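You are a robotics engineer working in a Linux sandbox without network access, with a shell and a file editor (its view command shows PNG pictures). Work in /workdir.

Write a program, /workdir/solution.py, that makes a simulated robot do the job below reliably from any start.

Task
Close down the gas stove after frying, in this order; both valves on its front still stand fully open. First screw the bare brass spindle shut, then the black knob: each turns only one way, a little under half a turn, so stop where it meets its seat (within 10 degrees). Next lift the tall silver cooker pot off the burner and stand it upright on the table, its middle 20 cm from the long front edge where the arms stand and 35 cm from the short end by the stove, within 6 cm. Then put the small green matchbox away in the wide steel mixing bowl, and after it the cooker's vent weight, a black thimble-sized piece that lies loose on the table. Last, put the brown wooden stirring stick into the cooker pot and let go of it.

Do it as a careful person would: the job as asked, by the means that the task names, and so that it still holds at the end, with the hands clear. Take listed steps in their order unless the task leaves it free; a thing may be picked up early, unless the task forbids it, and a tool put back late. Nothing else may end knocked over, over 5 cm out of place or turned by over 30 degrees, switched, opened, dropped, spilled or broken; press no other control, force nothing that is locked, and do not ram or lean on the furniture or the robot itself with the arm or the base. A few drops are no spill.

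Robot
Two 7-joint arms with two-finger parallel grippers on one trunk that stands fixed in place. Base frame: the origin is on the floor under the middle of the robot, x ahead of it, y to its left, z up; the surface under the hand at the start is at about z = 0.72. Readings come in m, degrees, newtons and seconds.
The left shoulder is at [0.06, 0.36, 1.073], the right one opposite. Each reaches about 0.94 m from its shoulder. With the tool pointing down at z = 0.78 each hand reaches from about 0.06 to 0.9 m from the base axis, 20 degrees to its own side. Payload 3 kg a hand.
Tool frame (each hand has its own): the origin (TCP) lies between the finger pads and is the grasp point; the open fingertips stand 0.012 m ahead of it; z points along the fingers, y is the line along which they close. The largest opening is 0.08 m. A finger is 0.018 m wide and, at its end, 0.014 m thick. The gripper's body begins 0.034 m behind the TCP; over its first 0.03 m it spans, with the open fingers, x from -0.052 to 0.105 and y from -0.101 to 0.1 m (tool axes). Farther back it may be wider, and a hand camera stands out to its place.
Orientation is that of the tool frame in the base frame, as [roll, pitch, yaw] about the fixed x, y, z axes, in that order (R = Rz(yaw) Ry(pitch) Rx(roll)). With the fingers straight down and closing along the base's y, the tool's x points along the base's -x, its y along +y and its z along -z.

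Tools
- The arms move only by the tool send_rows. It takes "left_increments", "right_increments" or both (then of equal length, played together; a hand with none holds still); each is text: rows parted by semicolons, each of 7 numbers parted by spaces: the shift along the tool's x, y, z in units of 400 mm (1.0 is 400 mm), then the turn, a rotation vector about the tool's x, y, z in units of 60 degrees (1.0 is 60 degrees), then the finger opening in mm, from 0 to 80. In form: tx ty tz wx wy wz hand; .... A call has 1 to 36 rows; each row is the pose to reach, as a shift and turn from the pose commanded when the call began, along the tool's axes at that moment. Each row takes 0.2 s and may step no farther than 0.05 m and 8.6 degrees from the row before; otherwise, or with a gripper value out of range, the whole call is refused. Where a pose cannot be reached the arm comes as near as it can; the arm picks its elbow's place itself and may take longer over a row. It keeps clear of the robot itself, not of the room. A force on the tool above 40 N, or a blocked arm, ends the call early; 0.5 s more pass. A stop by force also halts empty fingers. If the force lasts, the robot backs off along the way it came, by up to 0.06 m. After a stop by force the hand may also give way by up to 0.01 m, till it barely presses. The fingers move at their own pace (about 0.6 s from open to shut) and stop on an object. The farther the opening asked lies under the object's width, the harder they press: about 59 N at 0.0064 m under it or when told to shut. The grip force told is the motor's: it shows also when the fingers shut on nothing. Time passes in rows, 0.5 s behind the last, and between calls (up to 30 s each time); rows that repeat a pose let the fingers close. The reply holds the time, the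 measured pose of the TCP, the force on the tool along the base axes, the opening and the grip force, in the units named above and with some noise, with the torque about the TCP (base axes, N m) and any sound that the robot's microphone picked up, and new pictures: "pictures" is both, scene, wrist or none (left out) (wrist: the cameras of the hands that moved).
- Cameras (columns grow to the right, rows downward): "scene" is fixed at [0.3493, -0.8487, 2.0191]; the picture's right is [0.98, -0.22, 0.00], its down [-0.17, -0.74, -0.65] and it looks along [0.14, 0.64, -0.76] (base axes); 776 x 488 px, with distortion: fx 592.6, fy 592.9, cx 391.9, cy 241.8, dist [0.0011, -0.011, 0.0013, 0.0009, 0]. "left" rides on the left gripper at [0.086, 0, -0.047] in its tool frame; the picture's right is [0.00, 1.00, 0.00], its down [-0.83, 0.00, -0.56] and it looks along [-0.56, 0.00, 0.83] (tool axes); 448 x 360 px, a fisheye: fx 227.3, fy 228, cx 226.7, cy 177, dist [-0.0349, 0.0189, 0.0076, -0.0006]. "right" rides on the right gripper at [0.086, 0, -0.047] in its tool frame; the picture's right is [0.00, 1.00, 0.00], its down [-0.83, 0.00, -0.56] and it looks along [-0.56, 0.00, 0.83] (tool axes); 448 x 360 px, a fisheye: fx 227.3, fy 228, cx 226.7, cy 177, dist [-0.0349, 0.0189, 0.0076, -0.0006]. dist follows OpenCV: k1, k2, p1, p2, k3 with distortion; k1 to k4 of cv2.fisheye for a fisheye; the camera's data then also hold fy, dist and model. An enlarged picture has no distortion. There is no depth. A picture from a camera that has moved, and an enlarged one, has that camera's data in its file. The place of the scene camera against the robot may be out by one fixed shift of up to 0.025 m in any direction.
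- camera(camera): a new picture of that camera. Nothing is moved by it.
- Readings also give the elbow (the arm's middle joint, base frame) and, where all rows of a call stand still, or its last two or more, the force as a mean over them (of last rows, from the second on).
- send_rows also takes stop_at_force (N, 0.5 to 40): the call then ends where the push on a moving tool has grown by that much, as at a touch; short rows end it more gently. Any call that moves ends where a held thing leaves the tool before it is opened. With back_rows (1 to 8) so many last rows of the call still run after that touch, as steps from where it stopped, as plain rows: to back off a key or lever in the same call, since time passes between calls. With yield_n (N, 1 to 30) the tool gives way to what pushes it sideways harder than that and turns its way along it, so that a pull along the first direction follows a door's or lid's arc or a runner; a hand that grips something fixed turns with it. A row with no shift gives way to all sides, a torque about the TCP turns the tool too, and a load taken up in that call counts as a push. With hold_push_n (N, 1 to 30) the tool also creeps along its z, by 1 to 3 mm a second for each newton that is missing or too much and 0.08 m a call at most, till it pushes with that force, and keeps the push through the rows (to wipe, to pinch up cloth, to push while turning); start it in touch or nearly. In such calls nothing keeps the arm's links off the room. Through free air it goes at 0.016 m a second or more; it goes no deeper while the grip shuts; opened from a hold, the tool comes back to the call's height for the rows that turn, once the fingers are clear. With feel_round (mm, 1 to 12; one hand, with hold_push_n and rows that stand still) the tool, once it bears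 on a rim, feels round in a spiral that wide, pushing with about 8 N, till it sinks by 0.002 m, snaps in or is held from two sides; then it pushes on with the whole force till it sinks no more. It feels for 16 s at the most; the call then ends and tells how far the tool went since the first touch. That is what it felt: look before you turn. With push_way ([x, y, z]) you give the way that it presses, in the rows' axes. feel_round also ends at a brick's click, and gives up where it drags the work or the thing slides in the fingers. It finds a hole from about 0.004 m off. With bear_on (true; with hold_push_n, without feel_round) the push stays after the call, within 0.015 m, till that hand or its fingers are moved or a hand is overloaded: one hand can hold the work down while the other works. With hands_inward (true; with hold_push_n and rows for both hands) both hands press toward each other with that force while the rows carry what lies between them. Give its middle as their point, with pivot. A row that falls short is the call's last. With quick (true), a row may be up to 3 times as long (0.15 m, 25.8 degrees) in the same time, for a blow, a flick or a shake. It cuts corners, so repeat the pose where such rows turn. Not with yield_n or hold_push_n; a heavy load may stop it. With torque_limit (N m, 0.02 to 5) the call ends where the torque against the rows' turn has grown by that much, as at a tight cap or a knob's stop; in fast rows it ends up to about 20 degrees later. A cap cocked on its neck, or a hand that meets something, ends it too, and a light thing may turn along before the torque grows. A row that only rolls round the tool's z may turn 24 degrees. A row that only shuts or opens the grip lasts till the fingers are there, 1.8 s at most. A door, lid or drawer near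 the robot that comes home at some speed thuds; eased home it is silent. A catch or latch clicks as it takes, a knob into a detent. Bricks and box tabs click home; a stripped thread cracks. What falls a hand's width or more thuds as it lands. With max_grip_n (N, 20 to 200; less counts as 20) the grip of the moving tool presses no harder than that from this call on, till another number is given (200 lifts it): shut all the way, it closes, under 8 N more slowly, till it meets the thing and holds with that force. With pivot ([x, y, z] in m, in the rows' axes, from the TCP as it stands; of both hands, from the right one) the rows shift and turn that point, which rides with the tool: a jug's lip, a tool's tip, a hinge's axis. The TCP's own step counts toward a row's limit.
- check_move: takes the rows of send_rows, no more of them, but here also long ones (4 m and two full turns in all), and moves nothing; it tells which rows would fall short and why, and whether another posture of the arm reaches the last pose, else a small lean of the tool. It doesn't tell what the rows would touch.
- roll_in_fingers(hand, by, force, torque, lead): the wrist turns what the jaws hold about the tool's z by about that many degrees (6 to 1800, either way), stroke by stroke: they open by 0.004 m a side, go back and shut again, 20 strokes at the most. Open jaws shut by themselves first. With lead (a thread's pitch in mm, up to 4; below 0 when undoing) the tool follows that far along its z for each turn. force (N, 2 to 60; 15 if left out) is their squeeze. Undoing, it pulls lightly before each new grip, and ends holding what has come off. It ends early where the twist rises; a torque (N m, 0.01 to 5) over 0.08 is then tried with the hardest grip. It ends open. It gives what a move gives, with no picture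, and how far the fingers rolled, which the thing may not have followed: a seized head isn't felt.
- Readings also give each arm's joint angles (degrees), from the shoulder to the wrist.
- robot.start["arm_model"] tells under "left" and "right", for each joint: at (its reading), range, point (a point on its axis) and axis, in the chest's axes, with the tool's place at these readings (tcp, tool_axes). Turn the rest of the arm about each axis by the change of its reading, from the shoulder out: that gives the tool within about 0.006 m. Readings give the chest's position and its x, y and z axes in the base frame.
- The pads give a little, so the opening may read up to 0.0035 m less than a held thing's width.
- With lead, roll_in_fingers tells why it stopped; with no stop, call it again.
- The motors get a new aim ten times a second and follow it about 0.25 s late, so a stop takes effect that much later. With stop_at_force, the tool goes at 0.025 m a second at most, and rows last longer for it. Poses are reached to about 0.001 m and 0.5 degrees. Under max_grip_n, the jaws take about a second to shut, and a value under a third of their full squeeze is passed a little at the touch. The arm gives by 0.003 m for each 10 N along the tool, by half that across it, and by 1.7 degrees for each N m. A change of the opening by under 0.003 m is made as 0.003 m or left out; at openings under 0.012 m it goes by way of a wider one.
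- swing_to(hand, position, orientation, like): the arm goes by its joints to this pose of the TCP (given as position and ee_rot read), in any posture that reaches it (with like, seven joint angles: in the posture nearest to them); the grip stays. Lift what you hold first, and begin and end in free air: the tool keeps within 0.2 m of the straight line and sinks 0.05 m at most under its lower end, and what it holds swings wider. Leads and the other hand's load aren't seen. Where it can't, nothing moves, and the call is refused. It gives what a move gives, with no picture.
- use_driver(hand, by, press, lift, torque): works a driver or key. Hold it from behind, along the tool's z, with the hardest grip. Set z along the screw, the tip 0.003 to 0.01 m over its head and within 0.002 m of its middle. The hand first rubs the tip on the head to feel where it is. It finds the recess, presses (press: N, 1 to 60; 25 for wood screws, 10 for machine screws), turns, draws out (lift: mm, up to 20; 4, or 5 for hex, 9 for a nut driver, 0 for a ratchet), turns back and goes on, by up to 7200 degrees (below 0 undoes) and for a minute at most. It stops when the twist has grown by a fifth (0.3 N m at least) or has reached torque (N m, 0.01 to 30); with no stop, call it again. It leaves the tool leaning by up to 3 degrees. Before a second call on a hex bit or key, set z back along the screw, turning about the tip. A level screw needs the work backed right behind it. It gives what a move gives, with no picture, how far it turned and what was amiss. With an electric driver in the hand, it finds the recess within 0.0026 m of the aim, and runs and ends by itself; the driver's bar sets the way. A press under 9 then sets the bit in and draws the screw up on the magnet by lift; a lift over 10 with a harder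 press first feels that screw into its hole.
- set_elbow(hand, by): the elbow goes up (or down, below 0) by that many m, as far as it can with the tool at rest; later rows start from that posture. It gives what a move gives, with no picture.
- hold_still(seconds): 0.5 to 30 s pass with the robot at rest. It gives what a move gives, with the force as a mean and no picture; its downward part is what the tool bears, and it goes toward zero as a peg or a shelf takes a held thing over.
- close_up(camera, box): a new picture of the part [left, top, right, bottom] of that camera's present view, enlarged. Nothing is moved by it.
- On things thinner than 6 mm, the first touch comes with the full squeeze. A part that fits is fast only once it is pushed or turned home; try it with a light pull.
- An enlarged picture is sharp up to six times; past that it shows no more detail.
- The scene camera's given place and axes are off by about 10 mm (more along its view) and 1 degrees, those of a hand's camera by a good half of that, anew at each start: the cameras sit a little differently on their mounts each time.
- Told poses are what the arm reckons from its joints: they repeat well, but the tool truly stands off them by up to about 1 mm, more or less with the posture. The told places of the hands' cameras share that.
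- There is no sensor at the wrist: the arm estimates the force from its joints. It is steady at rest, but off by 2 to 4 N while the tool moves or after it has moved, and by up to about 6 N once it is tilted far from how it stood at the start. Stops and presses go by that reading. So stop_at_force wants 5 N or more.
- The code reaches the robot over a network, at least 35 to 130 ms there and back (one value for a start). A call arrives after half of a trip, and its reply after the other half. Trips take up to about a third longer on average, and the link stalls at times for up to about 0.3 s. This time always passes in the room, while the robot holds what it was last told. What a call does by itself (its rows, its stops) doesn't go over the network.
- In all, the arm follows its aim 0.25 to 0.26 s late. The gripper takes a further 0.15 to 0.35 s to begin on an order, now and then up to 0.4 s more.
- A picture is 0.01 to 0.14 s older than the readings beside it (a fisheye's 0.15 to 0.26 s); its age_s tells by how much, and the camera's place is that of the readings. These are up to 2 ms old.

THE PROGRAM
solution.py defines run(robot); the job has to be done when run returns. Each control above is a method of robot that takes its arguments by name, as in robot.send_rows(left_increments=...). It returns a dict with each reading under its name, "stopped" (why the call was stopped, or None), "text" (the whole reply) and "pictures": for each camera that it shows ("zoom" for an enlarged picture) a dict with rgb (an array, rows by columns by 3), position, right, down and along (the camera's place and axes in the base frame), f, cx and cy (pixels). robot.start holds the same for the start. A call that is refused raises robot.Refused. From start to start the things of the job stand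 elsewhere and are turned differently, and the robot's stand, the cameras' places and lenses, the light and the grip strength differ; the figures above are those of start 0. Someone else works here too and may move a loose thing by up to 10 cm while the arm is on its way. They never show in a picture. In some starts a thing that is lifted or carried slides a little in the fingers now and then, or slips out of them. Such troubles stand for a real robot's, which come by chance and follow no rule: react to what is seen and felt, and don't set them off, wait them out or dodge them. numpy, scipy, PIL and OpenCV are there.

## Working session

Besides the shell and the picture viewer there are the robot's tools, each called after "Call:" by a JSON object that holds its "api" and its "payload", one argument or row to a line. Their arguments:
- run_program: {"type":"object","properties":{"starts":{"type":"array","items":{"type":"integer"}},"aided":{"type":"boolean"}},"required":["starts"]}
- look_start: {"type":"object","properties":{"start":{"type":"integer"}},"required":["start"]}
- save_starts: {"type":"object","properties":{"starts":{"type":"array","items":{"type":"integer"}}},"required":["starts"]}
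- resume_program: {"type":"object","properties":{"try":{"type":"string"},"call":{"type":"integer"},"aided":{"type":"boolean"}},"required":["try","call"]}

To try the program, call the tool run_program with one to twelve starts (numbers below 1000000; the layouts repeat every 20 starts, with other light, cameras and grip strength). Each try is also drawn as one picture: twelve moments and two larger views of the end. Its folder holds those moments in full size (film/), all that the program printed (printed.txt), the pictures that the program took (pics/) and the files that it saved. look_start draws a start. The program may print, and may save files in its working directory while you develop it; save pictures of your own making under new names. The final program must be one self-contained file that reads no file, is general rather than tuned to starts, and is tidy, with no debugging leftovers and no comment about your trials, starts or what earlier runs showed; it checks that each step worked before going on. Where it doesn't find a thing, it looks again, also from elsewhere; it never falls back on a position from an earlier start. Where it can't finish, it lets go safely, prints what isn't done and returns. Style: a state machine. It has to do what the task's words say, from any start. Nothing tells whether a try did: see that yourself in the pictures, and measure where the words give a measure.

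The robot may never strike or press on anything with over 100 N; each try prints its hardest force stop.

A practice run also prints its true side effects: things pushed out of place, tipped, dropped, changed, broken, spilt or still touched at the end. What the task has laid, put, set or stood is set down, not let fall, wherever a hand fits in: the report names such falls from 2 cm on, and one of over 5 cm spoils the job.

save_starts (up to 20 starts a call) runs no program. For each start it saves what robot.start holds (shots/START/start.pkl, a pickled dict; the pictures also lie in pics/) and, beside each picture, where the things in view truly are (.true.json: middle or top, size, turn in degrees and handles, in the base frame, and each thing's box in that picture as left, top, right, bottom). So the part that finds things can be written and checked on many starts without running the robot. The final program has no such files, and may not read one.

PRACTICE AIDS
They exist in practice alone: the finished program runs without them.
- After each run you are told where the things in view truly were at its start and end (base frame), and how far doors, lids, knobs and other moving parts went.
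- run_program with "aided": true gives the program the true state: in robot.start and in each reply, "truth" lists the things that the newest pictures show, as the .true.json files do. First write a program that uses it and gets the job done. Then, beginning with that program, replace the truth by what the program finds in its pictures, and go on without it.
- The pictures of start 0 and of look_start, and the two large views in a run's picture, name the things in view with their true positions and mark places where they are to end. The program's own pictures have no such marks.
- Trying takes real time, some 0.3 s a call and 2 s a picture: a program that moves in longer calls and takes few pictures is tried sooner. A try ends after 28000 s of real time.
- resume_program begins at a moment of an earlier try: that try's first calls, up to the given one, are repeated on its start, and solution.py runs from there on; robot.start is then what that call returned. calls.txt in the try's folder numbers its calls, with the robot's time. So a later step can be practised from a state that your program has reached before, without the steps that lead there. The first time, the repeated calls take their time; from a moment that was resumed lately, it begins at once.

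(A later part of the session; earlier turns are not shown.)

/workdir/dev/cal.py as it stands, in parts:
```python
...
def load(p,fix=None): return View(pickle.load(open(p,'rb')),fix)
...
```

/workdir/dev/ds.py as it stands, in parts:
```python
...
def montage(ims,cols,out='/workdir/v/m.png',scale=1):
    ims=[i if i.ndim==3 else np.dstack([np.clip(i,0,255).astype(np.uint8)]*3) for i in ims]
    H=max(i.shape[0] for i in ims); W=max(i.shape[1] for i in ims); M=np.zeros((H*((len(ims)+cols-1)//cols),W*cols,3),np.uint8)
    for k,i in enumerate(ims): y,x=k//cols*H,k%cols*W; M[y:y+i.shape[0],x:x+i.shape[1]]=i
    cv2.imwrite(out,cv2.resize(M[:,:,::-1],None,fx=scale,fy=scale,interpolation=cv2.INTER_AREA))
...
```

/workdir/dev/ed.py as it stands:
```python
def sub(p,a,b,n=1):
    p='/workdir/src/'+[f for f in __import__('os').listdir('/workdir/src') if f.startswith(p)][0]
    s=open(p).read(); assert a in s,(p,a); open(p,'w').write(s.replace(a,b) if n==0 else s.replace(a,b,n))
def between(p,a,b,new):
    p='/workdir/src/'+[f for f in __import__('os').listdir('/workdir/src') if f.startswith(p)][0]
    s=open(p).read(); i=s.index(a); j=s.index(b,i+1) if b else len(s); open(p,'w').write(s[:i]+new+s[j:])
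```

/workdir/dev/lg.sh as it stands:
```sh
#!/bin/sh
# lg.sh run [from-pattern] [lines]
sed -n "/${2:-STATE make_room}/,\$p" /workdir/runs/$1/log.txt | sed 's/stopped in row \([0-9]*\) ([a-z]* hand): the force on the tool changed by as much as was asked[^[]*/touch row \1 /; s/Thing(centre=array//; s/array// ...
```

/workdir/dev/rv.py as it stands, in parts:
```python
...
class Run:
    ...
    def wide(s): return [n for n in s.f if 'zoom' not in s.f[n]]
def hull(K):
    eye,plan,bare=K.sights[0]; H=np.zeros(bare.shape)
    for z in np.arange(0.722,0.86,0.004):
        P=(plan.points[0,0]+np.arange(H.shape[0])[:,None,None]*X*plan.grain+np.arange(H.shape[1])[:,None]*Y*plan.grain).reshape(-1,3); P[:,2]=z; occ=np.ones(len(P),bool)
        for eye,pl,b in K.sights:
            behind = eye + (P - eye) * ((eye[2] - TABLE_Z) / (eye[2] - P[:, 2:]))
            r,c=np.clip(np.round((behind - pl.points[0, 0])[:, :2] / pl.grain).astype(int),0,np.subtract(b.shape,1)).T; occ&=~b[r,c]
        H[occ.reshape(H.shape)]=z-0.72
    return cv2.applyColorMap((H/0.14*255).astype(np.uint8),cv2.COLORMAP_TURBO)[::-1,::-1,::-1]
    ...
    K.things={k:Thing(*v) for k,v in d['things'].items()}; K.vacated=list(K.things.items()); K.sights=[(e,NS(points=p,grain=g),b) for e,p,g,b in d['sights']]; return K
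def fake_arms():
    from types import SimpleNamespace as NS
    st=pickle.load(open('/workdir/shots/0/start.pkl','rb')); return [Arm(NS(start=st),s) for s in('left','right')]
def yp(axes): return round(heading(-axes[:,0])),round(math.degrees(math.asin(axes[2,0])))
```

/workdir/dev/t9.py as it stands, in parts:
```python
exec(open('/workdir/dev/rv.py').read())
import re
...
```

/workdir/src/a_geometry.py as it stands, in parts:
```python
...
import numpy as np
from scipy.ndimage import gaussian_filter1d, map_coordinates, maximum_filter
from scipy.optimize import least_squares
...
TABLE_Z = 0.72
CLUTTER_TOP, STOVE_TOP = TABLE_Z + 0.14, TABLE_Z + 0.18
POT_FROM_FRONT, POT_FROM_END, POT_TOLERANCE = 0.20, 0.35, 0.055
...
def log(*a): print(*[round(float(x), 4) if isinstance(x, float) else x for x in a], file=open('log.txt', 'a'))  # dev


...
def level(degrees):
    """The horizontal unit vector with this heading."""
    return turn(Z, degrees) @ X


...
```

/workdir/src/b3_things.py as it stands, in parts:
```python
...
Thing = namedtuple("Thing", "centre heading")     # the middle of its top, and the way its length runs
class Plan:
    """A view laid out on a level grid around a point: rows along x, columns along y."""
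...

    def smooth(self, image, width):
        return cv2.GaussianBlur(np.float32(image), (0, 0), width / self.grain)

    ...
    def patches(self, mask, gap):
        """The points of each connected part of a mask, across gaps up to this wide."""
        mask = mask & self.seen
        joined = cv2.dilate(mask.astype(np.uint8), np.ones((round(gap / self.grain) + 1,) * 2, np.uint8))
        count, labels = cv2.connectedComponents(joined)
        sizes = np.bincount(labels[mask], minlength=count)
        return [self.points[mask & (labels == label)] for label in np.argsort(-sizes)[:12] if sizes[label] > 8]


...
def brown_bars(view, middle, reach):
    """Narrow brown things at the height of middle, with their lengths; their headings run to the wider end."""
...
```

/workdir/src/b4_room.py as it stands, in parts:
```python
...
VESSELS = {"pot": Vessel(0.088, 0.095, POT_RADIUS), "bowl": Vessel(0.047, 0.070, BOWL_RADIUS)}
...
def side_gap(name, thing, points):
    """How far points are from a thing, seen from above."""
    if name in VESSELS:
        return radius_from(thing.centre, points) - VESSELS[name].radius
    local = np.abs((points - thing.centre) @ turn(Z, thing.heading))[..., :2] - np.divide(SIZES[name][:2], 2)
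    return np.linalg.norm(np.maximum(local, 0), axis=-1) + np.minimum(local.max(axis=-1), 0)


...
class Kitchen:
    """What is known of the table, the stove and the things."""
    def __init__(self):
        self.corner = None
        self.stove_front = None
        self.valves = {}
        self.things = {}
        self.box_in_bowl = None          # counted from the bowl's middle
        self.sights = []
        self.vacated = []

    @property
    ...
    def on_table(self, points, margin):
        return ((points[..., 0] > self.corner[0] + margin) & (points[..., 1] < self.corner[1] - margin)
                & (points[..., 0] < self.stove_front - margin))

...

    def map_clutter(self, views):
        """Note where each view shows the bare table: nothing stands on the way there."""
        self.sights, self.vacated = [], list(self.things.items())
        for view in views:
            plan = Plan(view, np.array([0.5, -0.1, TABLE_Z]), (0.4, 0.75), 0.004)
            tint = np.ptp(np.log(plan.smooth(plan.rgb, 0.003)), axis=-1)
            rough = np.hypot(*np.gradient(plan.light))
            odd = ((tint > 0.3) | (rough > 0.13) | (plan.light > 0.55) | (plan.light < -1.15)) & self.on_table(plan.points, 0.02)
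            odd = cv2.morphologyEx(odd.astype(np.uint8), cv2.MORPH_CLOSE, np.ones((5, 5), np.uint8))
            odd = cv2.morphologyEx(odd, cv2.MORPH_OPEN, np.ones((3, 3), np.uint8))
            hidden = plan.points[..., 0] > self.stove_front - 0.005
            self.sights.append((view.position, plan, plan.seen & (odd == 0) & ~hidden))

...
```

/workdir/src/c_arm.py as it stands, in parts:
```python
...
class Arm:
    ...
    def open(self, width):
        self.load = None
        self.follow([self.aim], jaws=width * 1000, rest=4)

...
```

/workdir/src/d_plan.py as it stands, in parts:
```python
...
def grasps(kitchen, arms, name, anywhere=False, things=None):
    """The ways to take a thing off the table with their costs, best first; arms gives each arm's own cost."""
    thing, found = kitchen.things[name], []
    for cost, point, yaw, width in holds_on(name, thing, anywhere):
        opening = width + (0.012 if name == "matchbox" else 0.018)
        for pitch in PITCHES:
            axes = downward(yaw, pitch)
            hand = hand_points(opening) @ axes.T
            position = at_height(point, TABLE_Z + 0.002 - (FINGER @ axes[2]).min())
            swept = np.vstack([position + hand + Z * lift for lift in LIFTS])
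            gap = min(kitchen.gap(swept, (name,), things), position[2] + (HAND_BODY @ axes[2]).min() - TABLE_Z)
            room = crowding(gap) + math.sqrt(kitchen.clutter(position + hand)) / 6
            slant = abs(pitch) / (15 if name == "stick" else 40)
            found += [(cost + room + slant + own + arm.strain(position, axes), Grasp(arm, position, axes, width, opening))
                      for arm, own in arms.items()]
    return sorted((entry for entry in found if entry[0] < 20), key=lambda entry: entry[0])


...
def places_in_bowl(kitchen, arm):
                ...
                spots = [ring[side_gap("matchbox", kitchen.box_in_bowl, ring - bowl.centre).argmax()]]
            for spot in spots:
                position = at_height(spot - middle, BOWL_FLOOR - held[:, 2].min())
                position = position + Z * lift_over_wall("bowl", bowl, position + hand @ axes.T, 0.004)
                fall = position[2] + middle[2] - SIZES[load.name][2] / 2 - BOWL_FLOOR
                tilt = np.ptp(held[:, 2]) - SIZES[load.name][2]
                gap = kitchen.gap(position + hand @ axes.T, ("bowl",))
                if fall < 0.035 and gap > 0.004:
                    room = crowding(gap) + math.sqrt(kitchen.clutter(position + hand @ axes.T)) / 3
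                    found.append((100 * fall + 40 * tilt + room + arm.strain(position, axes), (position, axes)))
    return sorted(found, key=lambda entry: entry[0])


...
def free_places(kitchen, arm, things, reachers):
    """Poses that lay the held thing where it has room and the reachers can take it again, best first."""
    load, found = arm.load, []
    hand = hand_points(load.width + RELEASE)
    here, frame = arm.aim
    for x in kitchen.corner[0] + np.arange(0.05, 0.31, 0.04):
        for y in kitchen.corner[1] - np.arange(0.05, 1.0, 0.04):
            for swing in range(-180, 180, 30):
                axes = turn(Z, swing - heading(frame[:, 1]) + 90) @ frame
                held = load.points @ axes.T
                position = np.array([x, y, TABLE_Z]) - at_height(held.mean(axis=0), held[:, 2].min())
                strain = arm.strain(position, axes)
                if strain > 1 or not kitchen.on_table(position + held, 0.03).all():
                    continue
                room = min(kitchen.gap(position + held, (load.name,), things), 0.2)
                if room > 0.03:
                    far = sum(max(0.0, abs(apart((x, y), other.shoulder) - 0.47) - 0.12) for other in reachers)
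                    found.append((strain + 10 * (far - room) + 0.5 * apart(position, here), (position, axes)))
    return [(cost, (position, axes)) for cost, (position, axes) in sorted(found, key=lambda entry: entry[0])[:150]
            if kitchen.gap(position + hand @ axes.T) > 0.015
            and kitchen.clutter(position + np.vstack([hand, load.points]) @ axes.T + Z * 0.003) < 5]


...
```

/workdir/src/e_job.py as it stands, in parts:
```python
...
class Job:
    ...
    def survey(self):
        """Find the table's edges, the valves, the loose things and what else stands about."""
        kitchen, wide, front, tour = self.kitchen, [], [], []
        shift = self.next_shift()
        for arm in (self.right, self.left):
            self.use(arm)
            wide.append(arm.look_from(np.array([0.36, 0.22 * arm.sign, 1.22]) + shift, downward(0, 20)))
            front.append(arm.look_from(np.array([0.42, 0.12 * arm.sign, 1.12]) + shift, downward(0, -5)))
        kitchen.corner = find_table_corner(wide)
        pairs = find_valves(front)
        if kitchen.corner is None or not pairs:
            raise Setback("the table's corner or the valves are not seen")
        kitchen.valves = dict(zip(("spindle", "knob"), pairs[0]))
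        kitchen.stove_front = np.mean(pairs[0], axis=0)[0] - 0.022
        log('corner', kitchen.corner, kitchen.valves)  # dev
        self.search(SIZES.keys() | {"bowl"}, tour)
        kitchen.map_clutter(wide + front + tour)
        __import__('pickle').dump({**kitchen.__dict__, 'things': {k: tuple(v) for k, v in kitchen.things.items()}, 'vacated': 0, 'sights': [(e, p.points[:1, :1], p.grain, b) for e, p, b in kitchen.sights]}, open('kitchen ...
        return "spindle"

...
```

View /workdir/v/m.png

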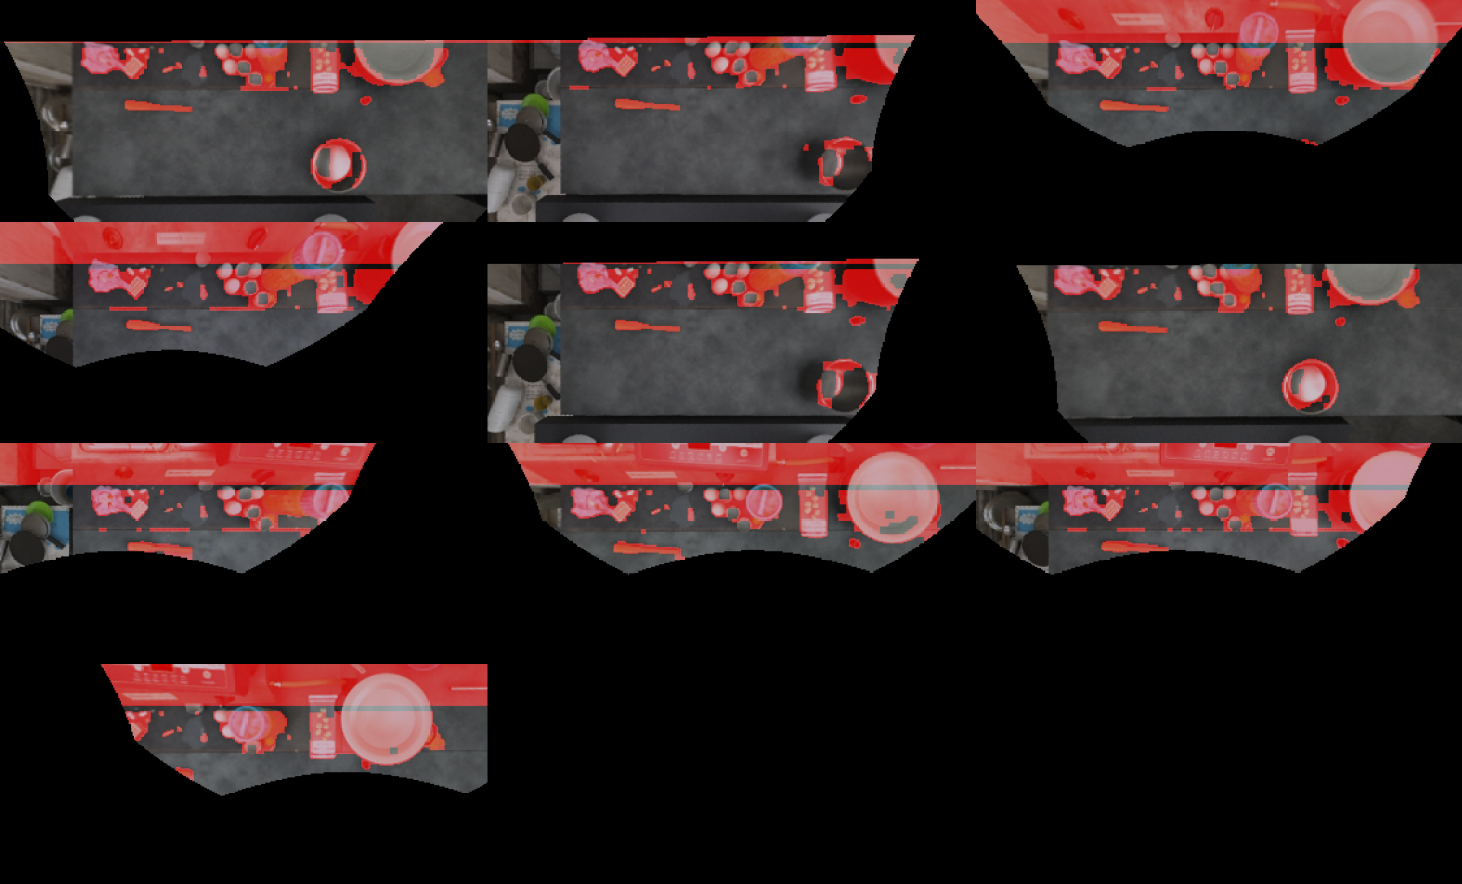

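```bash
cd /workdir && python3 - <<'E'
exec(open('dev/ed.py').read())
between('b4','    def map_clutter',None,'''    def bare_table(self, plan):
        """Where a view shows the open table top."""
        tint = np.ptp(np.log(plan.smooth(plan.rgb, 0.003)), axis=-1)
        rough = np.hypot(*np.gradient(plan.light))
        odd = ((tint > 0.3) | (rough > 0.13) | (plan.light > 0.55) | (plan.light < -1.15)) & self.on_table(plan.points, 0.02)
        odd = binary_closing(odd, np.ones((5, 5)))
        shown = plan.seen & (plan.points[..., 0] < self.stove_front - 0.025)
        parts, _ = label(shown & ~binary_opening(odd, np.ones((2, 2))))
        largest = np.bincount(parts[parts > 0], minlength=2).argmax()
        return shown & ~binary_opening((parts != largest) & shown, np.ones((3, 3)))

    def map_clutter(self, views):
        """Note how high other things may stand on the table: nothing is on a line of sight to its bare top."""
        plans = [Plan(view, np.array([0.5, -0.1, TABLE_Z]), (0.4, 0.75), 0.004) for view in views]
        bare = [self.bare_table(plan) for plan in plans]
        self.floor = plans[0]
        self.heights = np.zeros(self.floor.seen.shape)
        for height in np.arange(0.01, CLUTTER_HEIGHT, 0.01):
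            points = self.floor.points + Z * height
            free = [self.floor.lookup(mask, view.position + (points - view.position) * above / (above - height))
                    for view, mask in zip(views, bare) for above in [view.position[2] - TABLE_Z]]
            self.heights[~np.any(free, axis=0)] = height
        for name, thing in self.things.items():
            self.heights[side_gap(name, thing, self.floor.points) < (0.025 if name in VESSELS else 0.008)] = 0
        self.heights[~self.on_table(self.floor.points, 0.02)] = 0

    def clutter(self, points):
        """The cost of having these points so deep in the other things on the table, or so close to them."""
        steps = np.array([level(angle) * 0.012 for angle in range(0, 360, 90)])
        heights = self.floor.lookup(self.heights, points + steps[:, None])
        return np.sqrt(np.sum(np.clip(TABLE_Z + heights - points[:, 2], 0, 0.04) / 0.16))


''')
sub('b4','''        self.sights = []
        self.vacated = []
''','''        self.floor = self.heights = None
''')
sub('a_geo','CLUTTER_TOP, STOVE_TOP = TABLE_Z + 0.14, TABLE_Z + 0.18','CLUTTER_HEIGHT, STOVE_TOP = 0.145, TABLE_Z + 0.18')
sub('a_geo','from scipy.ndimage import gaussian_filter1d, map_coordinates, maximum_filter','from scipy.ndimage import binary_closing, binary_opening, gaussian_filter1d, label, map_coordinates, maximum_filter')
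sub('b3','''    def smooth(self''','''    def lookup(self, image, points):
        """The values of an image on this grid under some points."""
        cells = np.round((points - self.points[0, 0])[..., :2] / self.grain).astype(int)
        cells = np.clip(cells, 0, np.subtract(image.shape, 1))
        return image[cells[..., 0], cells[..., 1]]

    def smooth(self''')
sub('b3','''        count, labels = cv2.connectedComponents(joined)
        sizes = np.bincount(labels[mask], minlength=count)
        return [self.points[mask & (labels == label)] for label in np.argsort(-sizes)[:12] if sizes[label] > 8]
''','''        parts, _ = label(joined)
        sizes = np.bincount(parts[mask])
        return [self.points[mask & (parts == part)] for part in np.argsort(-sizes)[:12] if sizes[part] > 8]
''')
sub('d_plan','math.sqrt(kitchen.clutter(position + hand)) / 6','kitchen.clutter(position + hand) / 3')
sub('d_plan','math.sqrt(kitchen.clutter(position + hand @ axes.T)) / 3','kitchen.clutter(position + hand @ axes.T) / 2')
sub('d_plan','@ axes.T + Z * 0.003) < 5]','@ axes.T) < 0.5]')
between('e_job',"        __import__('pickle')",'        return "spindle"',"""        __import__('pickle').dump({**kitchen.__dict__, 'things': {k: tuple(v) for k, v in kitchen.things.items()}, 'floor': 0, 'heights': kitchen.heights.astype('f2')}, open('kitchen.pkl', 'wb'))  # dev
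""")
E
python3 - <<'E'
s=open('/workdir/dev/rv.py').read()
i=s.index('def hull'); j=s.index('def fake_arms')
s=s[:i]+'''def hull(K): return cv2.applyColorMap((K.heights/0.14*255).astype(np.uint8),cv2.COLORMAP_TURBO)[::-1,::-1,::-1][55:150,30:330]
def kitchen(run,remap=True):
    R=Run(run); d=pickle.load(open(R.d+'/kitchen.pkl','rb')); K=Kitchen(); K.__dict__.update({k:d[k] for k in('corner','stove_front','valves')})
    K.things={k:Thing(*v) for k,v in d['things'].items()}
    if remap: K.map_clutter([R[n] for n in [n for n in R.wide() if n>12][:10]])
    return K
'''+s[j:]
open('/workdir/dev/rv.py','w').write(s)
E
python3 - <<'E'
exec(open('/workdir/dev/rv.py').read())
import time
ims=[]; A=fake_arms()
for run in sorted(glob.glob('/workdir/runs/049_*')+glob.glob('/workdir/runs/022_start1[27]')):
    run=run.split('/')[-1]; t=time.time(); K=kitchen(run); ims.append(hull(K)); t=time.time()-t
    K.things['pot']=Thing(K.pot_goal,0.)
    print(run,round(t,1))
    for name in('matchbox','weight'):
        t=time.time(); g=grasps(K,dict.fromkeys(A[:1] if name=='matchbox' else A,0),name); print('  ',name,K.things[name].centre[:2],[(round(c,1),x.arm.side[0],*yp(x.axes)) for c,x in g[:5]],round(time.time()-t,1))
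montage(ims,2,scale=2.4)
E
```

```text
022_start12 1.8
   matchbox [0.5711 0.2757] [(6.2, 'l', -43, -15), (7.1, 'l', -133, 15), (7.2, 'l', -133, 30), (7.2, 'l', 47, -15), (7.6, 'l', 137, 30)] 0.1
   weight [ 0.472 -0.1  ] [(1.3, 'l', -15, 15), (1.4, 'r', -15, 15), (1.5, 'r', 0, 15), (1.6, 'l', 0, 15), (1.8, 'r', 15, 15)] 0.3
022_start17 1.3
   matchbox [0.6242 0.2782] [(6.4, 'l', -42, -15), (7.8, 'l', 138, 30), (7.9, 'l', -132, 15), (7.9, 'l', -132, 30), (7.9, 'l', 48, -15)] 0.0
   weight [ 0.446  -0.2154] [(1.5, 'r', 105, -15), (1.6, 'r', 90, -15), (1.6, 'l', -90, 15), (1.7, 'r', 120, -15), (1.7, 'l', -75, 15)] 0.2
049_start0 1.7
   matchbox [0.5726 0.2246] [(6.8, 'l', -43, -15), (7.7, 'l', -133, 30), (7.8, 'l', 137, 30), (8.0, 'l', -133, 15), (8.3, 'l', 47, -15)] 0.0
   weight [ 0.277 -0.288] [(0.6, 'l', 120, 0), (0.7, 'l', -45, 0), (0.7, 'l', -135, 15), (1.0, 'l', -120, 15), (1.0, 'l', 105, 0)] 0.3
049_start101 1.5
   matchbox [0.5693 0.2283] [(6.0, 'l', -41, -15), (7.3, 'l', 139, 30), (8.0, 'l', 139, 15), (8.0, 'l', -131, 15), (8.2, 'l', -131, 30)] 0.0
   weight [ 0.4068 -0.2892] [(0.2, 'r', 105, 0), (0.4, 'r', 90, 0), (0.5, 'r', 120, 0), (0.6, 'r', 90, 15), (0.7, 'r', 135, 0)] 0.2
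049_start105 1.4
   matchbox [0.57   0.2743] [(6.3, 'l', -43, -15), (7.6, 'l', -133, 15), (7.7, 'l', -133, 30), (7.7, 'l', 137, 30), (7.7, 'l', 47, -15)] 0.1
   weight [ 0.2038 -0.22  ] [(0.4, 'l', -165, 0), (0.6, 'l', -165, 15), (0.6, 'l', 180, 0), (0.6, 'l', -150, 0), (0.6, 'l', -150, 15)] 0.3
049_start11 1.3
   matchbox [0.6221 0.2242] [(6.5, 'l', -43, -15), (7.6, 'l', -133, 15), (7.7, 'l', -133, 30), (7.7, 'l', 137, 30), (7.8, 'l', 47, -15)] 0.0
   weight [ 0.2972 -0.3148] [(0.8, 'l', -60, 0), (0.8, 'l', -150, 15), (0.9, 'l', -150, 0), (1.1, 'l', 105, 0), (1.3, 'l', -135, 15)] 0.2
049_start18 1.3
   matchbox [0.5716 0.2253] [(6.7, 'l', -42, -15), (7.5, 'l', -132, 30), (7.6, 'l', 138, 30), (7.8, 'l', -132, 15), (8.0, 'l', 48, -15)] 0.0
   weight [ 0.4674 -0.4728] [(2.2, 'r', 0, -15), (2.4, 'r', -15, -15), (2.6, 'r', -30, -15), (2.6, 'r', -15, 0), (2.9, 'r', 0, 0)] 0.2
049_start3 1.3
   matchbox [0.576 0.225] [(7.3, 'l', -135, 30), (7.9, 'l', 45, -15), (8.3, 'l', -135, 15), (8.4, 'l', 135, 30)] 0.0
   weight [ 0.4758 -0.3434] [(2.7, 'r', -15, 15), (3.1, 'r', 0, 15), (3.2, 'r', -30, 15), (3.6, 'r', -15, 30), (3.8, 'r', -45, 15)] 0.2
```

View /workdir/v/m.png

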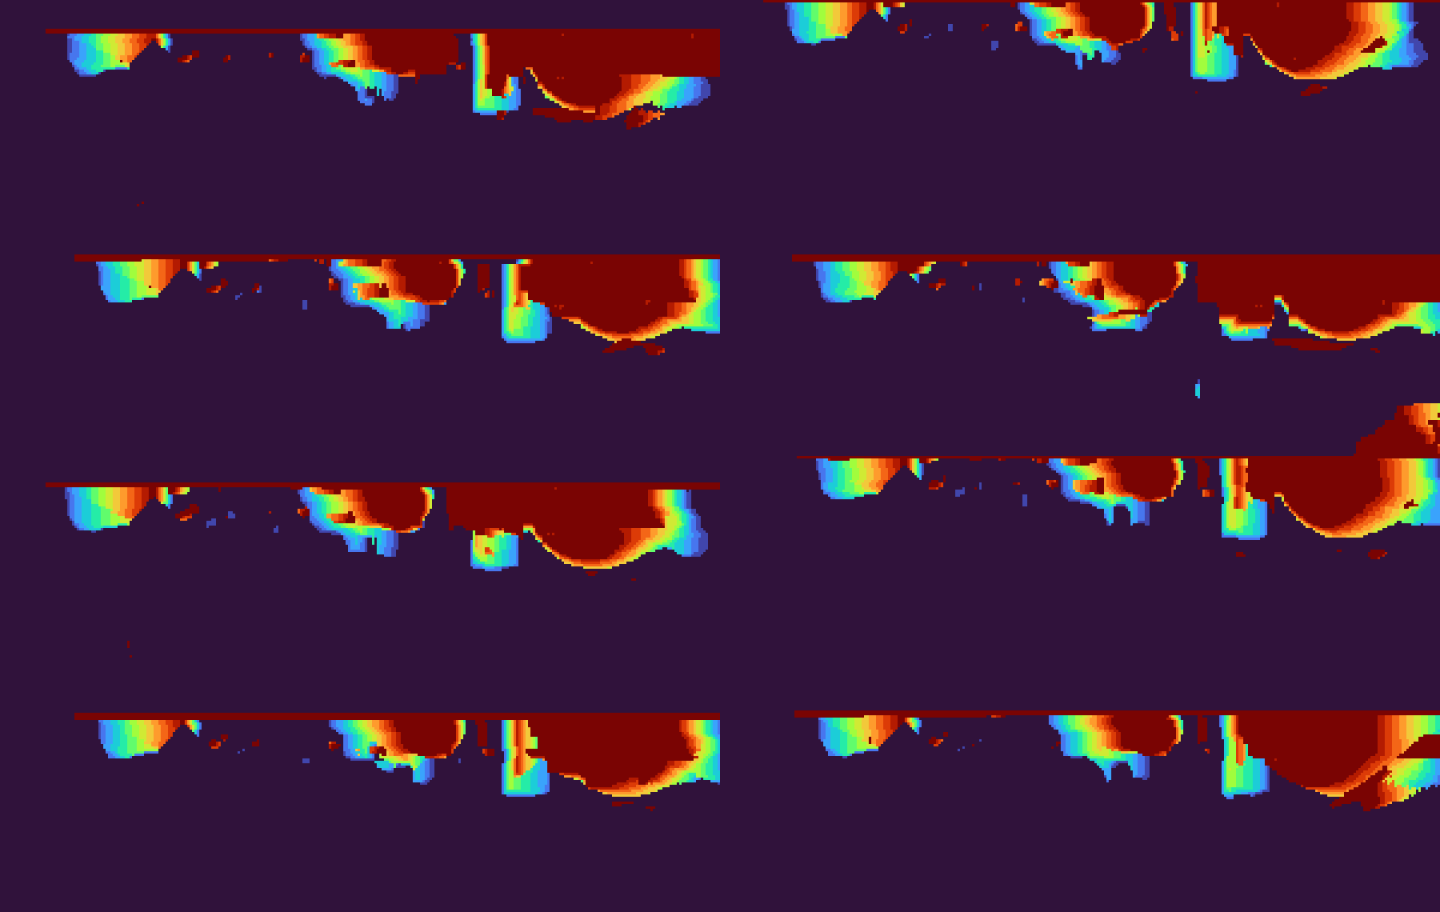

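```bash
cd /workdir && python3 - <<'E'
exec(open('/workdir/dev/rv.py').read())
ims=[]
def show(v,c):
    plan=Plan(v,np.array([*c,.726]),0.23,0.001); red, green, blue = cv2.split(plan.smooth(plan.rgb, plan.grain))
    im=np.uint8(np.clip(plan.rgb*70,0,255)); m=np.dstack([np.clip((red/green-1)*400,0,255),np.clip((green/blue-1)*400,0,255),255*((red>1.3*green)&(green>1.1*blue))]).astype(np.uint8)
    ims.extend([im[70:-70,70:-70],m[70:-70,70:-70]]); print([round(l,3) for b,l in brown_bars(v,np.array([*c,.726]),0.23)])
R=Run('049_start0')
for n in(274,664,667,720): show(R[n],(.304,.285))
R=Run('049_start18'); W=[n for n in R.wide() if n>12]; show(R[W[2]],(.452,.157)); show(R[W[6]],(.452,.157))
montage(ims,4,scale=1)
E
```

```text
[0.155, 0.029]
[0.197, 0.029]
[0.098]
[0.202, 0.028]
[0.197, 0.016]
[0.194, 0.013, 0.008, 0.004]
```

View /workdir/v/m.png

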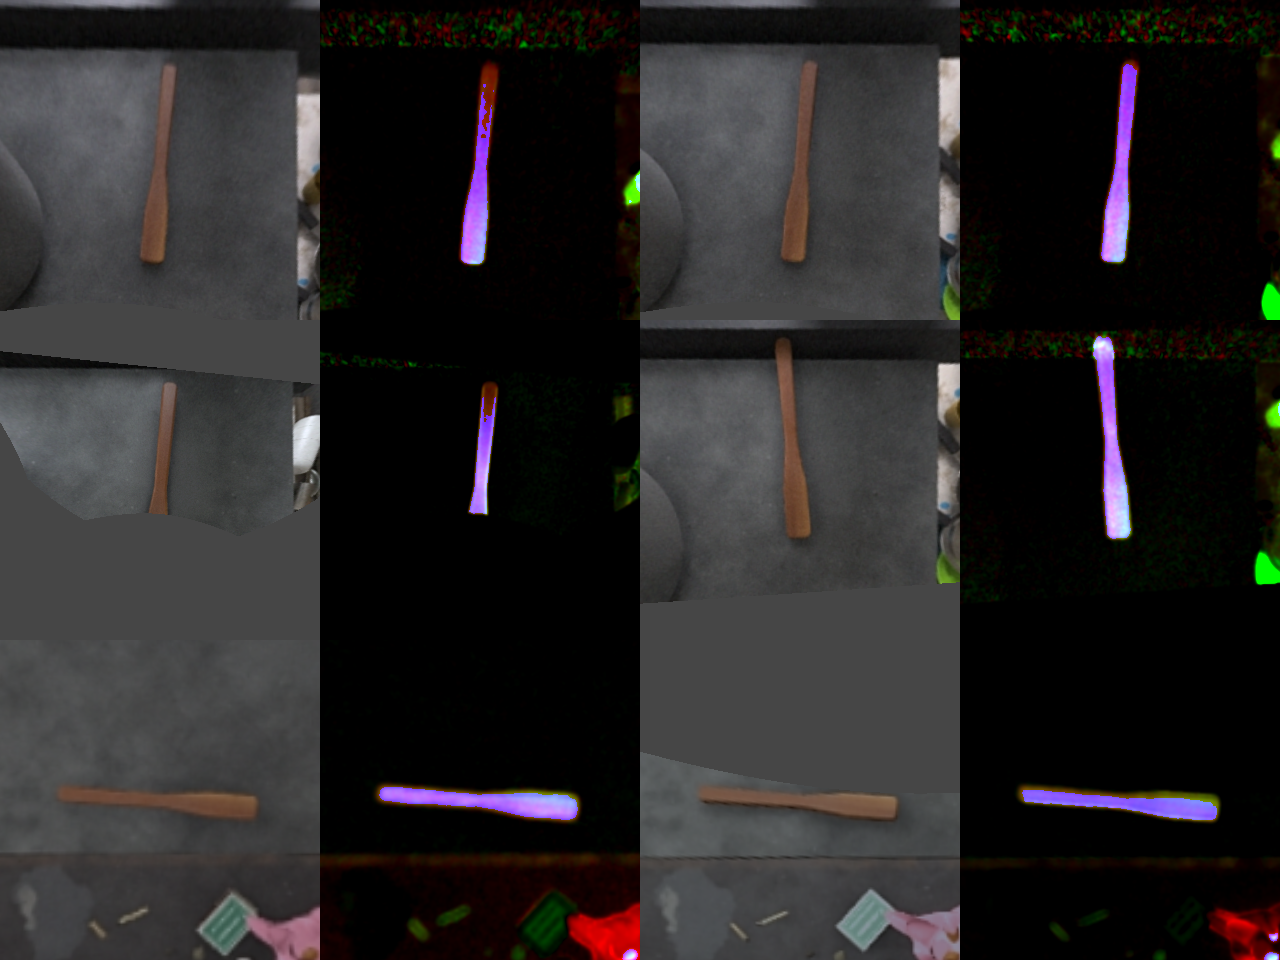

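```bash
cd /workdir && dev/lg.sh 049_start0 "STATE stick" 900 | grep -v '    cm' | tail -14 | cut -c1-220; grep -c . runs/049_start0/log.txt; tail -22 runs/049_start0/log.txt | cut -c1-250; dev/lg.sh 049_start11 "STATE matchbox" 900 | grep -v '    cm' | cut -c1-200 | grep -v STATE | head -24
```

```text
stays [0.04666808472086082]
grasp stick left [0.319  0.2815 0.7359] [(1.76, 'l', False), (1.87, 'l', False), (2.22, 'l', True)] -176 -15
spot left stick (([0.2496, 0.2766, 0.726 ]), 4) 
down 0.0009 [ 0.7  0.4 -0.6]
touch 0.003 -0.6 6.7 0.7344
shut 0.0232 0.0235 [ 0.   0.5 -0.2]
STATE stick
place stick [0.3995 0.1588 0.7571] [0.27] -105 -10
spot left pot (([0.3759, 0.0748, 0.72  ]), 0) [0.53, 0.15, 0.13]
stop left touch row 6 [0.3981 0.1602 0.8695] [0.5 1.  0.2] 0.0232
lowered 0.1124 [0.5 1.  0.2] 0.0232
SETBACK stick the stick does not go down into the pot
aside stick [0.4319 0.3528 0.7524] -60
spot left stick (([0.4641, 0.2936, 0.726 ]), 120) 
450
spot left stick (array([0.2482, 0.2764, 0.726 ]), 4) 
stays [0.04712476150249868]
    cm left [0.318  0.2813 0.734 ] 4 left hand would fall short: row 2, 3, 4 (row 2: joint 2, 4, 7 at its end (1 is at the shoulder); short by 0.023 m and 5.0 degrees; another posture of the arm reaches the last pose)
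    cm left [0.318  0.2813 0.734 ] 10 left hand would fall short: row 7, 8, 9, 10 (row 7: joint 2, 4 at its end (1 is at the shoulder); short by 0.012 m and 24.0 degrees; another posture of the arm reaches the last pose)
grasp stick left [0.318  0.2813 0.7359] [(1.77, 'l', False), (1.88, 'l', False), (2.23, 'l', True)] -176 -15
spot left stick (array([0.2491, 0.2765, 0.726 ]), 4) 
stays [0.04666808472086082]
    cm left [0.319  0.2815 0.734 ] 4 left hand would fall short: row 2, 3, 4 (row 2: joint 2, 4, 7 at its end (1 is at the shoulder); short by 0.022 m and 5.0 degrees; another posture of the arm reaches the last pose)
    cm left [0.319  0.2815 0.734 ] 10 left hand would fall short: row 7, 8, 9 (row 7: joint 2, 4 at its end (1 is at the shoulder); short by 0.011 m and 24.0 degrees; another posture of the arm reaches the last pose)
grasp stick left [0.319  0.2815 0.7359] [(1.76, 'l', False), (1.87, 'l', False), (2.22, 'l', True)] -176 -15
spot left stick (array([0.2496, 0.2766, 0.726 ]), 4) 
down 0.0009 [ 0.7  0.4 -0.6]
touch 0.003 -0.6 6.7 0.7344
shut 0.0232 0.0235 [ 0.   0.5 -0.2]
STATE stick
place stick [0.3995 0.1588 0.7571] [0.27] -105 -10
spot left pot (array([0.3759, 0.0748, 0.72  ]), 0) [0.53, 0.15, 0.13]
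stop left stopped in row 6 (left hand): the force on the tool changed by as much as was asked; the commanded pose now lies on the row's line, as far along as the tool got [0.3981 0.1602 0.8695] [0.5 1.  0.2] 0.0232
lowered 0.1124 [0.5 1.  0.2] 0.0232
SETBACK stick the stick does not go down into the pot
aside stick [0.4319 0.3528 0.7524] -60
spot left stick (array([0.4641, 0.2936, 0.726 ]), 120) 
grasp matchbox left [0.6221 0.2242 0.7359] [(3.42, 'l', True), (4.7, 'l', False), (5.0, 'r', False)] -43 -15
spot left matchbox (([0.6214, 0.2274, 0.735 ]), 137) 
spot left matchbox (([0.6203, 0.2277, 0.735 ]), 138) 
stays 0.0011
down 0.0007 [-0.1  0.3  1.2]
shut 0.0356 0.036 [-0.1  0.3  1.5]
place matchbox [ 0.333  -0.1728  0.752 ] [1.76] -105 0
stop left stopped in row 5 (left hand): the held thing left the tool; the commanded pose is now the measured one [0.6211 0.2268 0.8797] [0.7 0.7 1.5] 0.0238
SETBACK matchbox the left arm was stopped (stopped in row 5 (left hand): the held thing left the tool; the commanded pose is now the measured one)
spot left bowl (([ 0.3363, -0.1602,  0.782 ]), 0) [0.83, 0.17, 0.15]
lies_in matchbox []
spot left bowl (([ 0.3363, -0.1602,  0.782 ]), 0) [0.81, 0.18, 0.17]
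lies_in matchbox []
spot left matchbox (([0.623 , 0.2247, 0.735 ]), 144) 
grasp matchbox left [0.623  0.2247 0.7359] [(2.35, 'l', True), (3.94, 'l', False), (4.07, 'l', False)] -36 -15
spot left matchbox (([0.6226, 0.2282, 0.735 ]), 143) 
spot left matchbox (([0.6214, 0.2288, 0.735 ]), 143) 
stays 0.0013
down 0.0006 [0.9 0.8 1.4]
shut 0.0358 0.036 [0.7 0.9 1.6]
place matchbox [ 0.3332 -0.173   0.752 ] [1.79] -105 0
spot left bowl (([ 0.3363, -0.1592,  0.782 ]), 0) [0.81, 0.23, 0.16]
spot left bowl (([ 0.3363, -0.1592,  0.782 ]), 0) [0.47]
stays 0.0
```

```bash
cd /workdir && python3 - <<'E'
exec(open('/workdir/dev/rv.py').read())
R=Run('049_start0'); W=[n for n in R.wide() if n>680]; print(W)
ims=[]
for n in W[:12]:
    im=R[n].rgb.copy(); cv2.putText(im,f'{n} z{R[n].position[2]:.3f}',(60,25),0,0.7,(255,255,0),2); ims.append(im)
montage(ims,4,scale=0.7)
E
sed -n '690,790p' runs/049_start0/calls.txt | grep -v check_move | cut -c1-150 | tail -32
```

```text
[681, 685, 696, 702, 704, 707, 720, 723, 731, 774, 780, 782, 784, 789, 792, 798, 801, 807, 810, 816, 819, 825, 835, 840, 851]
754 1405.5 s send_rows
755 1405.7 s camera
756 1407.0 s send_rows
757 1411.0 s send_rows
758 1411.2 s camera
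762 1413.9 s send_rows
763 1414.9 s send_rows
764 1415.1 s camera
765 1416.4 s send_rows
766 1421.2 s send_rows
767 1424.2 s send_rows
768 1425.2 s send_rows
769 1426.3 s send_rows
770 1427.3 s send_rows
771 1428.2 s send_rows
772 1431.4 s send_rows
773 1433.0 s send_rows
774 1433.2 s camera
776 1438.5 s send_rows
777 1439.7 s send_rows
778 1439.9 s camera
779 1441.8 s send_rows
780 1443.2 s send_rows
781 1445.0 s send_rows
782 1447.6 s send_rows
784 1450.5 s send_rows
785 1452.6 s send_rows
786 1454.6 s send_rows
787 1456.6 s send_rows
788 1459.1 s send_rows
789 1459.2 s camera
790 1462.3 s send_rows
```

View /workdir/v/m.png

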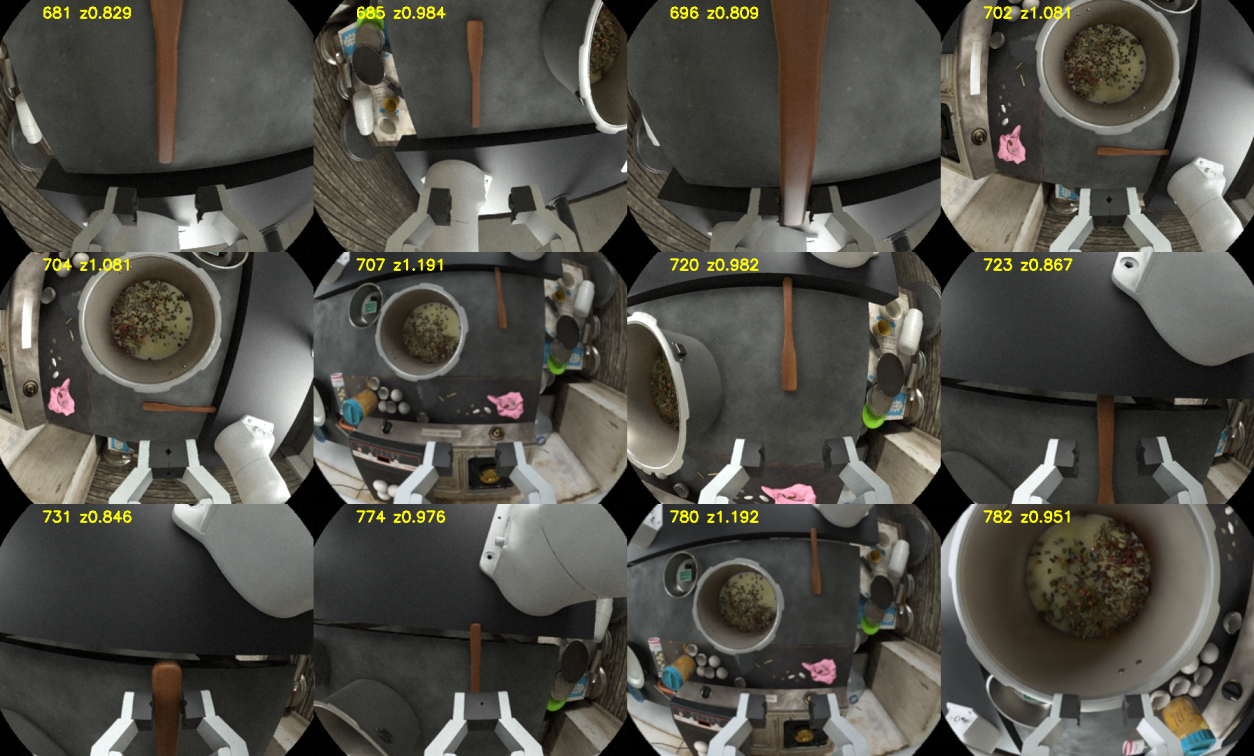

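```bash
cd /workdir && grep -n "touch 0.003 0.5 6.2" runs/049_start0/log.txt; sed -n '/touch 0.003 0.5 6.2/,$p' runs/049_start0/log.txt | head -62 | cut -c1-260 | awk 'NR<8 || NR>40'; grep -h "^short" runs/049_*/log.txt | cut -c1-150
```

```text
363:touch 0.003 0.5 6.2 0.7355
touch 0.003 0.5 6.2 0.7355
shut 0.0163 0.0165 [-0.5 -1.   0.4]
STATE stick
    cm right [ 0.4314 -0.2471  0.7395] 8 right hand would fall short: row 2 (row 2: the arm would meet the other arm; short by 0.026 m and 0.0 degrees; another posture of the arm reaches the last pose)
    cm right [ 0.4314 -0.2871  0.7395] 9 right hand would fall short: row 2, 3 (row 2: the arm would meet the other arm; short by 0.026 m and 0.0 degrees; another posture of the arm reaches the last pose)
    cm right [ 0.4666 -0.2962  0.7395] 9 right hand would fall short: row 2, 3 (row 2: the arm would meet the other arm; short by 0.026 m and 0.0 degrees; another posture of the arm reaches the last pose)
    cm right [ 0.3914 -0.3271  0.7395] 9 right hand would fall short: row 2, 3 (row 2: the arm would meet the other arm; short by 0.026 m and 0.0 degrees; another posture of the arm reaches the last pose)
    cm right [ 0.3514 -0.5271  0.7395] 10 right hand would fall short: row 2, 3 (row 2: the arm would meet the other arm; short by 0.026 m and 0.0 degrees; another posture of the arm reaches the last pose)
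    cm right [ 0.3649 -0.3514  0.7395] 9 right hand would fall short: row 2, 3 (row 2: the arm would meet the other arm; short by 0.026 m and 0.0 degrees; another posture of the arm reaches the last pose)
    cm right [ 0.3514 -0.4871  0.7395] 10 right hand would fall short: row 2, 3 (row 2: the arm would meet the other arm; short by 0.026 m and 0.0 degrees; another posture of the arm reaches the last pose)
SETBACK stick there is no free place for the stick
stop right stopped in row 5 (right hand): the held thing left the tool; the commanded pose is now the measured one [0.1913 0.2695 0.815 ] [-0.8 -0.8 -1.2] 0.0
STATE stick
spot right pot None []
short right [ 0.24 -0.66  1.18] [  3.5   0.2 -21.2] 0.2 [-145.7, 86.5, 133.7, 134.2, -53.8, 116.7, -1.2]
spot left pot (array([0.3749, 0.0678, 0.72  ]), 0) [0.62, 0.48, 0.44]
spot left pot (array([0.3769, 0.0738, 0.72  ]), 0) [0.46]
lies_in stick []
spot left stick (array([0.2459, 0.2743, 0.726 ]), 3) 
STATE stick
    cm left [0.3158 0.2782 0.734 ] 9 left hand would fall short: row 7, 8, 9 (row 7: joint 2, 4 at its end (1 is at the shoulder); short by 0.027 m and 20.0 degrees; another posture of the arm reaches the last pose)
    cm left [0.3158 0.2782 0.734 ] 4 left hand would fall short: row 2, 3 (row 2: joint 2, 4 at its end (1 is at the shoulder); short by 0.028 m and 2.0 degrees; another posture of the arm reaches the last pose)
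grasp stick left [0.3158 0.2782 0.7359] [(1.79, 'l', False), (1.89, 'l', False), (2.25, 'l', True)] -177 -15
spot left stick (array([0.2468, 0.2772, 0.726 ]), 4) 
stays [0.04897081709813734]
    cm left [0.3166 0.282  0.734 ] 4 left hand would fall short: row 2, 3, 4 (row 2: joint 2, 4, 7 at its end (1 is at the shoulder); short by 0.024 m and 5.0 degrees; another posture of the arm reaches the last pose)
    cm left [0.3166 0.282  0.734 ] 10 left hand would fall short: row 7, 8, 9 (row 7: joint 2, 4 at its end (1 is at the shoulder); short by 0.013 m and 28.0 degrees; another posture of the arm reaches the last pose)
grasp stick left [0.3166 0.282  0.7359] [(1.79, 'l', False), (1.9, 'l', False), (2.26, 'l', True)] -176 -15
spot left stick (array([0.2472, 0.2764, 0.726 ]), 4) 
short right [0.3816 0.2773 0.9729] [ 1.3 -1.1 -3.2] 0.3 [85.7, 46.3, -39.4, 73.1, 41.0, 80.4, -131.5]
short right [0.3829 0.2762 0.9729] [-4.1  0.3 -0.4] 0.4 [88.8, 47.1, -43.7, 73.7, 43.7, 81.4, -132.8]
short right [ 0.24 -0.66  1.18] [-2.9  0.1 -1.2] 0.4 [16.7, -68.4, -45.0, 134.1, -41.9, 102.5, -14.6]
short right [0.3822 0.2769 0.9729] [ 3.1 -1.4 -4. ] 0.5 [60.4, 39.8, -1.4, 74.4, 15.2, 73.3, -120.1]
short right [ 0.24 -0.66  1.18] [ 0.5 -0.5 -3.5] 0.2 [-6.1, -51.4, -36.9, 136.9, -27.9, 88.1, -30.5]
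short right [0.3823 0.2771 0.9729] [1.1 0.5 2.7] 0.1 [62.1, 39.4, -3.4, 74.2, 16.3, 73.6, -120.3]
short right [ 0.24 -0.66  1.18] [-1.9 -0.7 -3.9] 0.4 [-6.4, -51.2, -37.0, 136.8, -27.7, 88.5, -30.7]
short left [0.24 0.66 1.18] [ 1.1  0.6 -2.8] 0.1 [-41.2, -39.2, -13.5, 138.2, -8.5, 80.4, -50.3]
short right [0.3816 0.2766 0.9729] [ 2.4 -0.4 -2.9] 0.3 [63.1, 39.8, -5.0, 74.4, 17.4, 73.5, -121.3]
short right [ 0.24 -0.66  1.18] [-5.3 -0.4 -1.7] 0.5 [-4.7, -53.3, -37.8, 136.8, -29.1, 89.6, -29.1]
short right [0.3821 0.2766 0.9729] [-4.  -0.1 -2.6] 0.3 [65.2, 39.1, -7.3, 75.6, 18.9, 73.1, -121.8]
short left [0.24 0.66 1.18] [ 2.8 -1.1 -1.2] 0.4 [-41.9, -39.3, -12.6, 138.2, -7.9, 80.4, -50.8]
short right [0.3822 0.277  0.9729] [ 2.3 -0.8  1.7] 0.4 [79.9, 43.2, -30.0, 73.2, 34.0, 78.3, -128.3]
short right [ 0.24 -0.66  1.18] [ 2.5 -0.8 -3.7] 0.4 [10.3, -61.9, -44.0, 135.0, -37.7, 96.7, -19.4]
short right [0.381  0.2768 0.9729] [-1.4 -0.7 -4.3] 0.4 [80.8, 43.3, -30.5, 74.2, 34.3, 77.6, -128.9]
short right [0.3828 0.2765 0.9729] [-2.1 -0.2 -2.3] 0.4 [82.0, 43.8, -32.7, 73.9, 35.8, 78.4, -129.5]
short right [ 0.24 -0.66  1.18] [  3.5   0.2 -21.2] 0.2 [-145.7, 86.5, 133.7, 134.2, -53.8, 116.7, -1.2]
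short right [ 0.24 -0.66  1.18] [ 3.5 -0.4  1.6] 0.4 [6.6, -58.4, -42.2, 134.6, -34.9, 94.9, -22.2]
short left [0.6287 0.3194 0.8148] [ 3.4  1.  -2.7] 0.3 [-1.7, 27.8, 8.7, 131.8, 28.4, 1.8, -16.4]
short left [0.24 0.66 1.18] [2.3 1.4 1.4] 0.4 [-27.8, -41.6, -23.0, 137.0, -15.2, 82.8, -43.7]
short left [ 0.393  -0.0907  0.852 ] [ 1.   1.9 -2.8] 0.2 [10.1, 30.1, 42.6, 123.6, -33.8, 38.2, 31.5]
short left [0.24 0.66 1.18] [ 1.8 -2.1  2.5] 0.5 [-49.4, -38.8, -6.8, 138.1, -4.8, 80.4, -53.8]
short left [0.3732 0.1587 0.7732] [-2.4  0.2  2. ] 0.4 [31.7, 15.2, 1.1, 159.1, 0.5, 5.8, -70.0]
short left [0.24 0.66 1.18] [-3.9 -0.9  2.7] 0.1 [-145.3, 85.0, 136.3, 131.4, -51.9, 118.7, -1.5]
short right [ 0.24 -0.66  1.18] [ 3.7 -0.3  1.1] 0.3 [-0.2, -53.7, -39.4, 135.4, -30.8, 91.3, -26.6]
```

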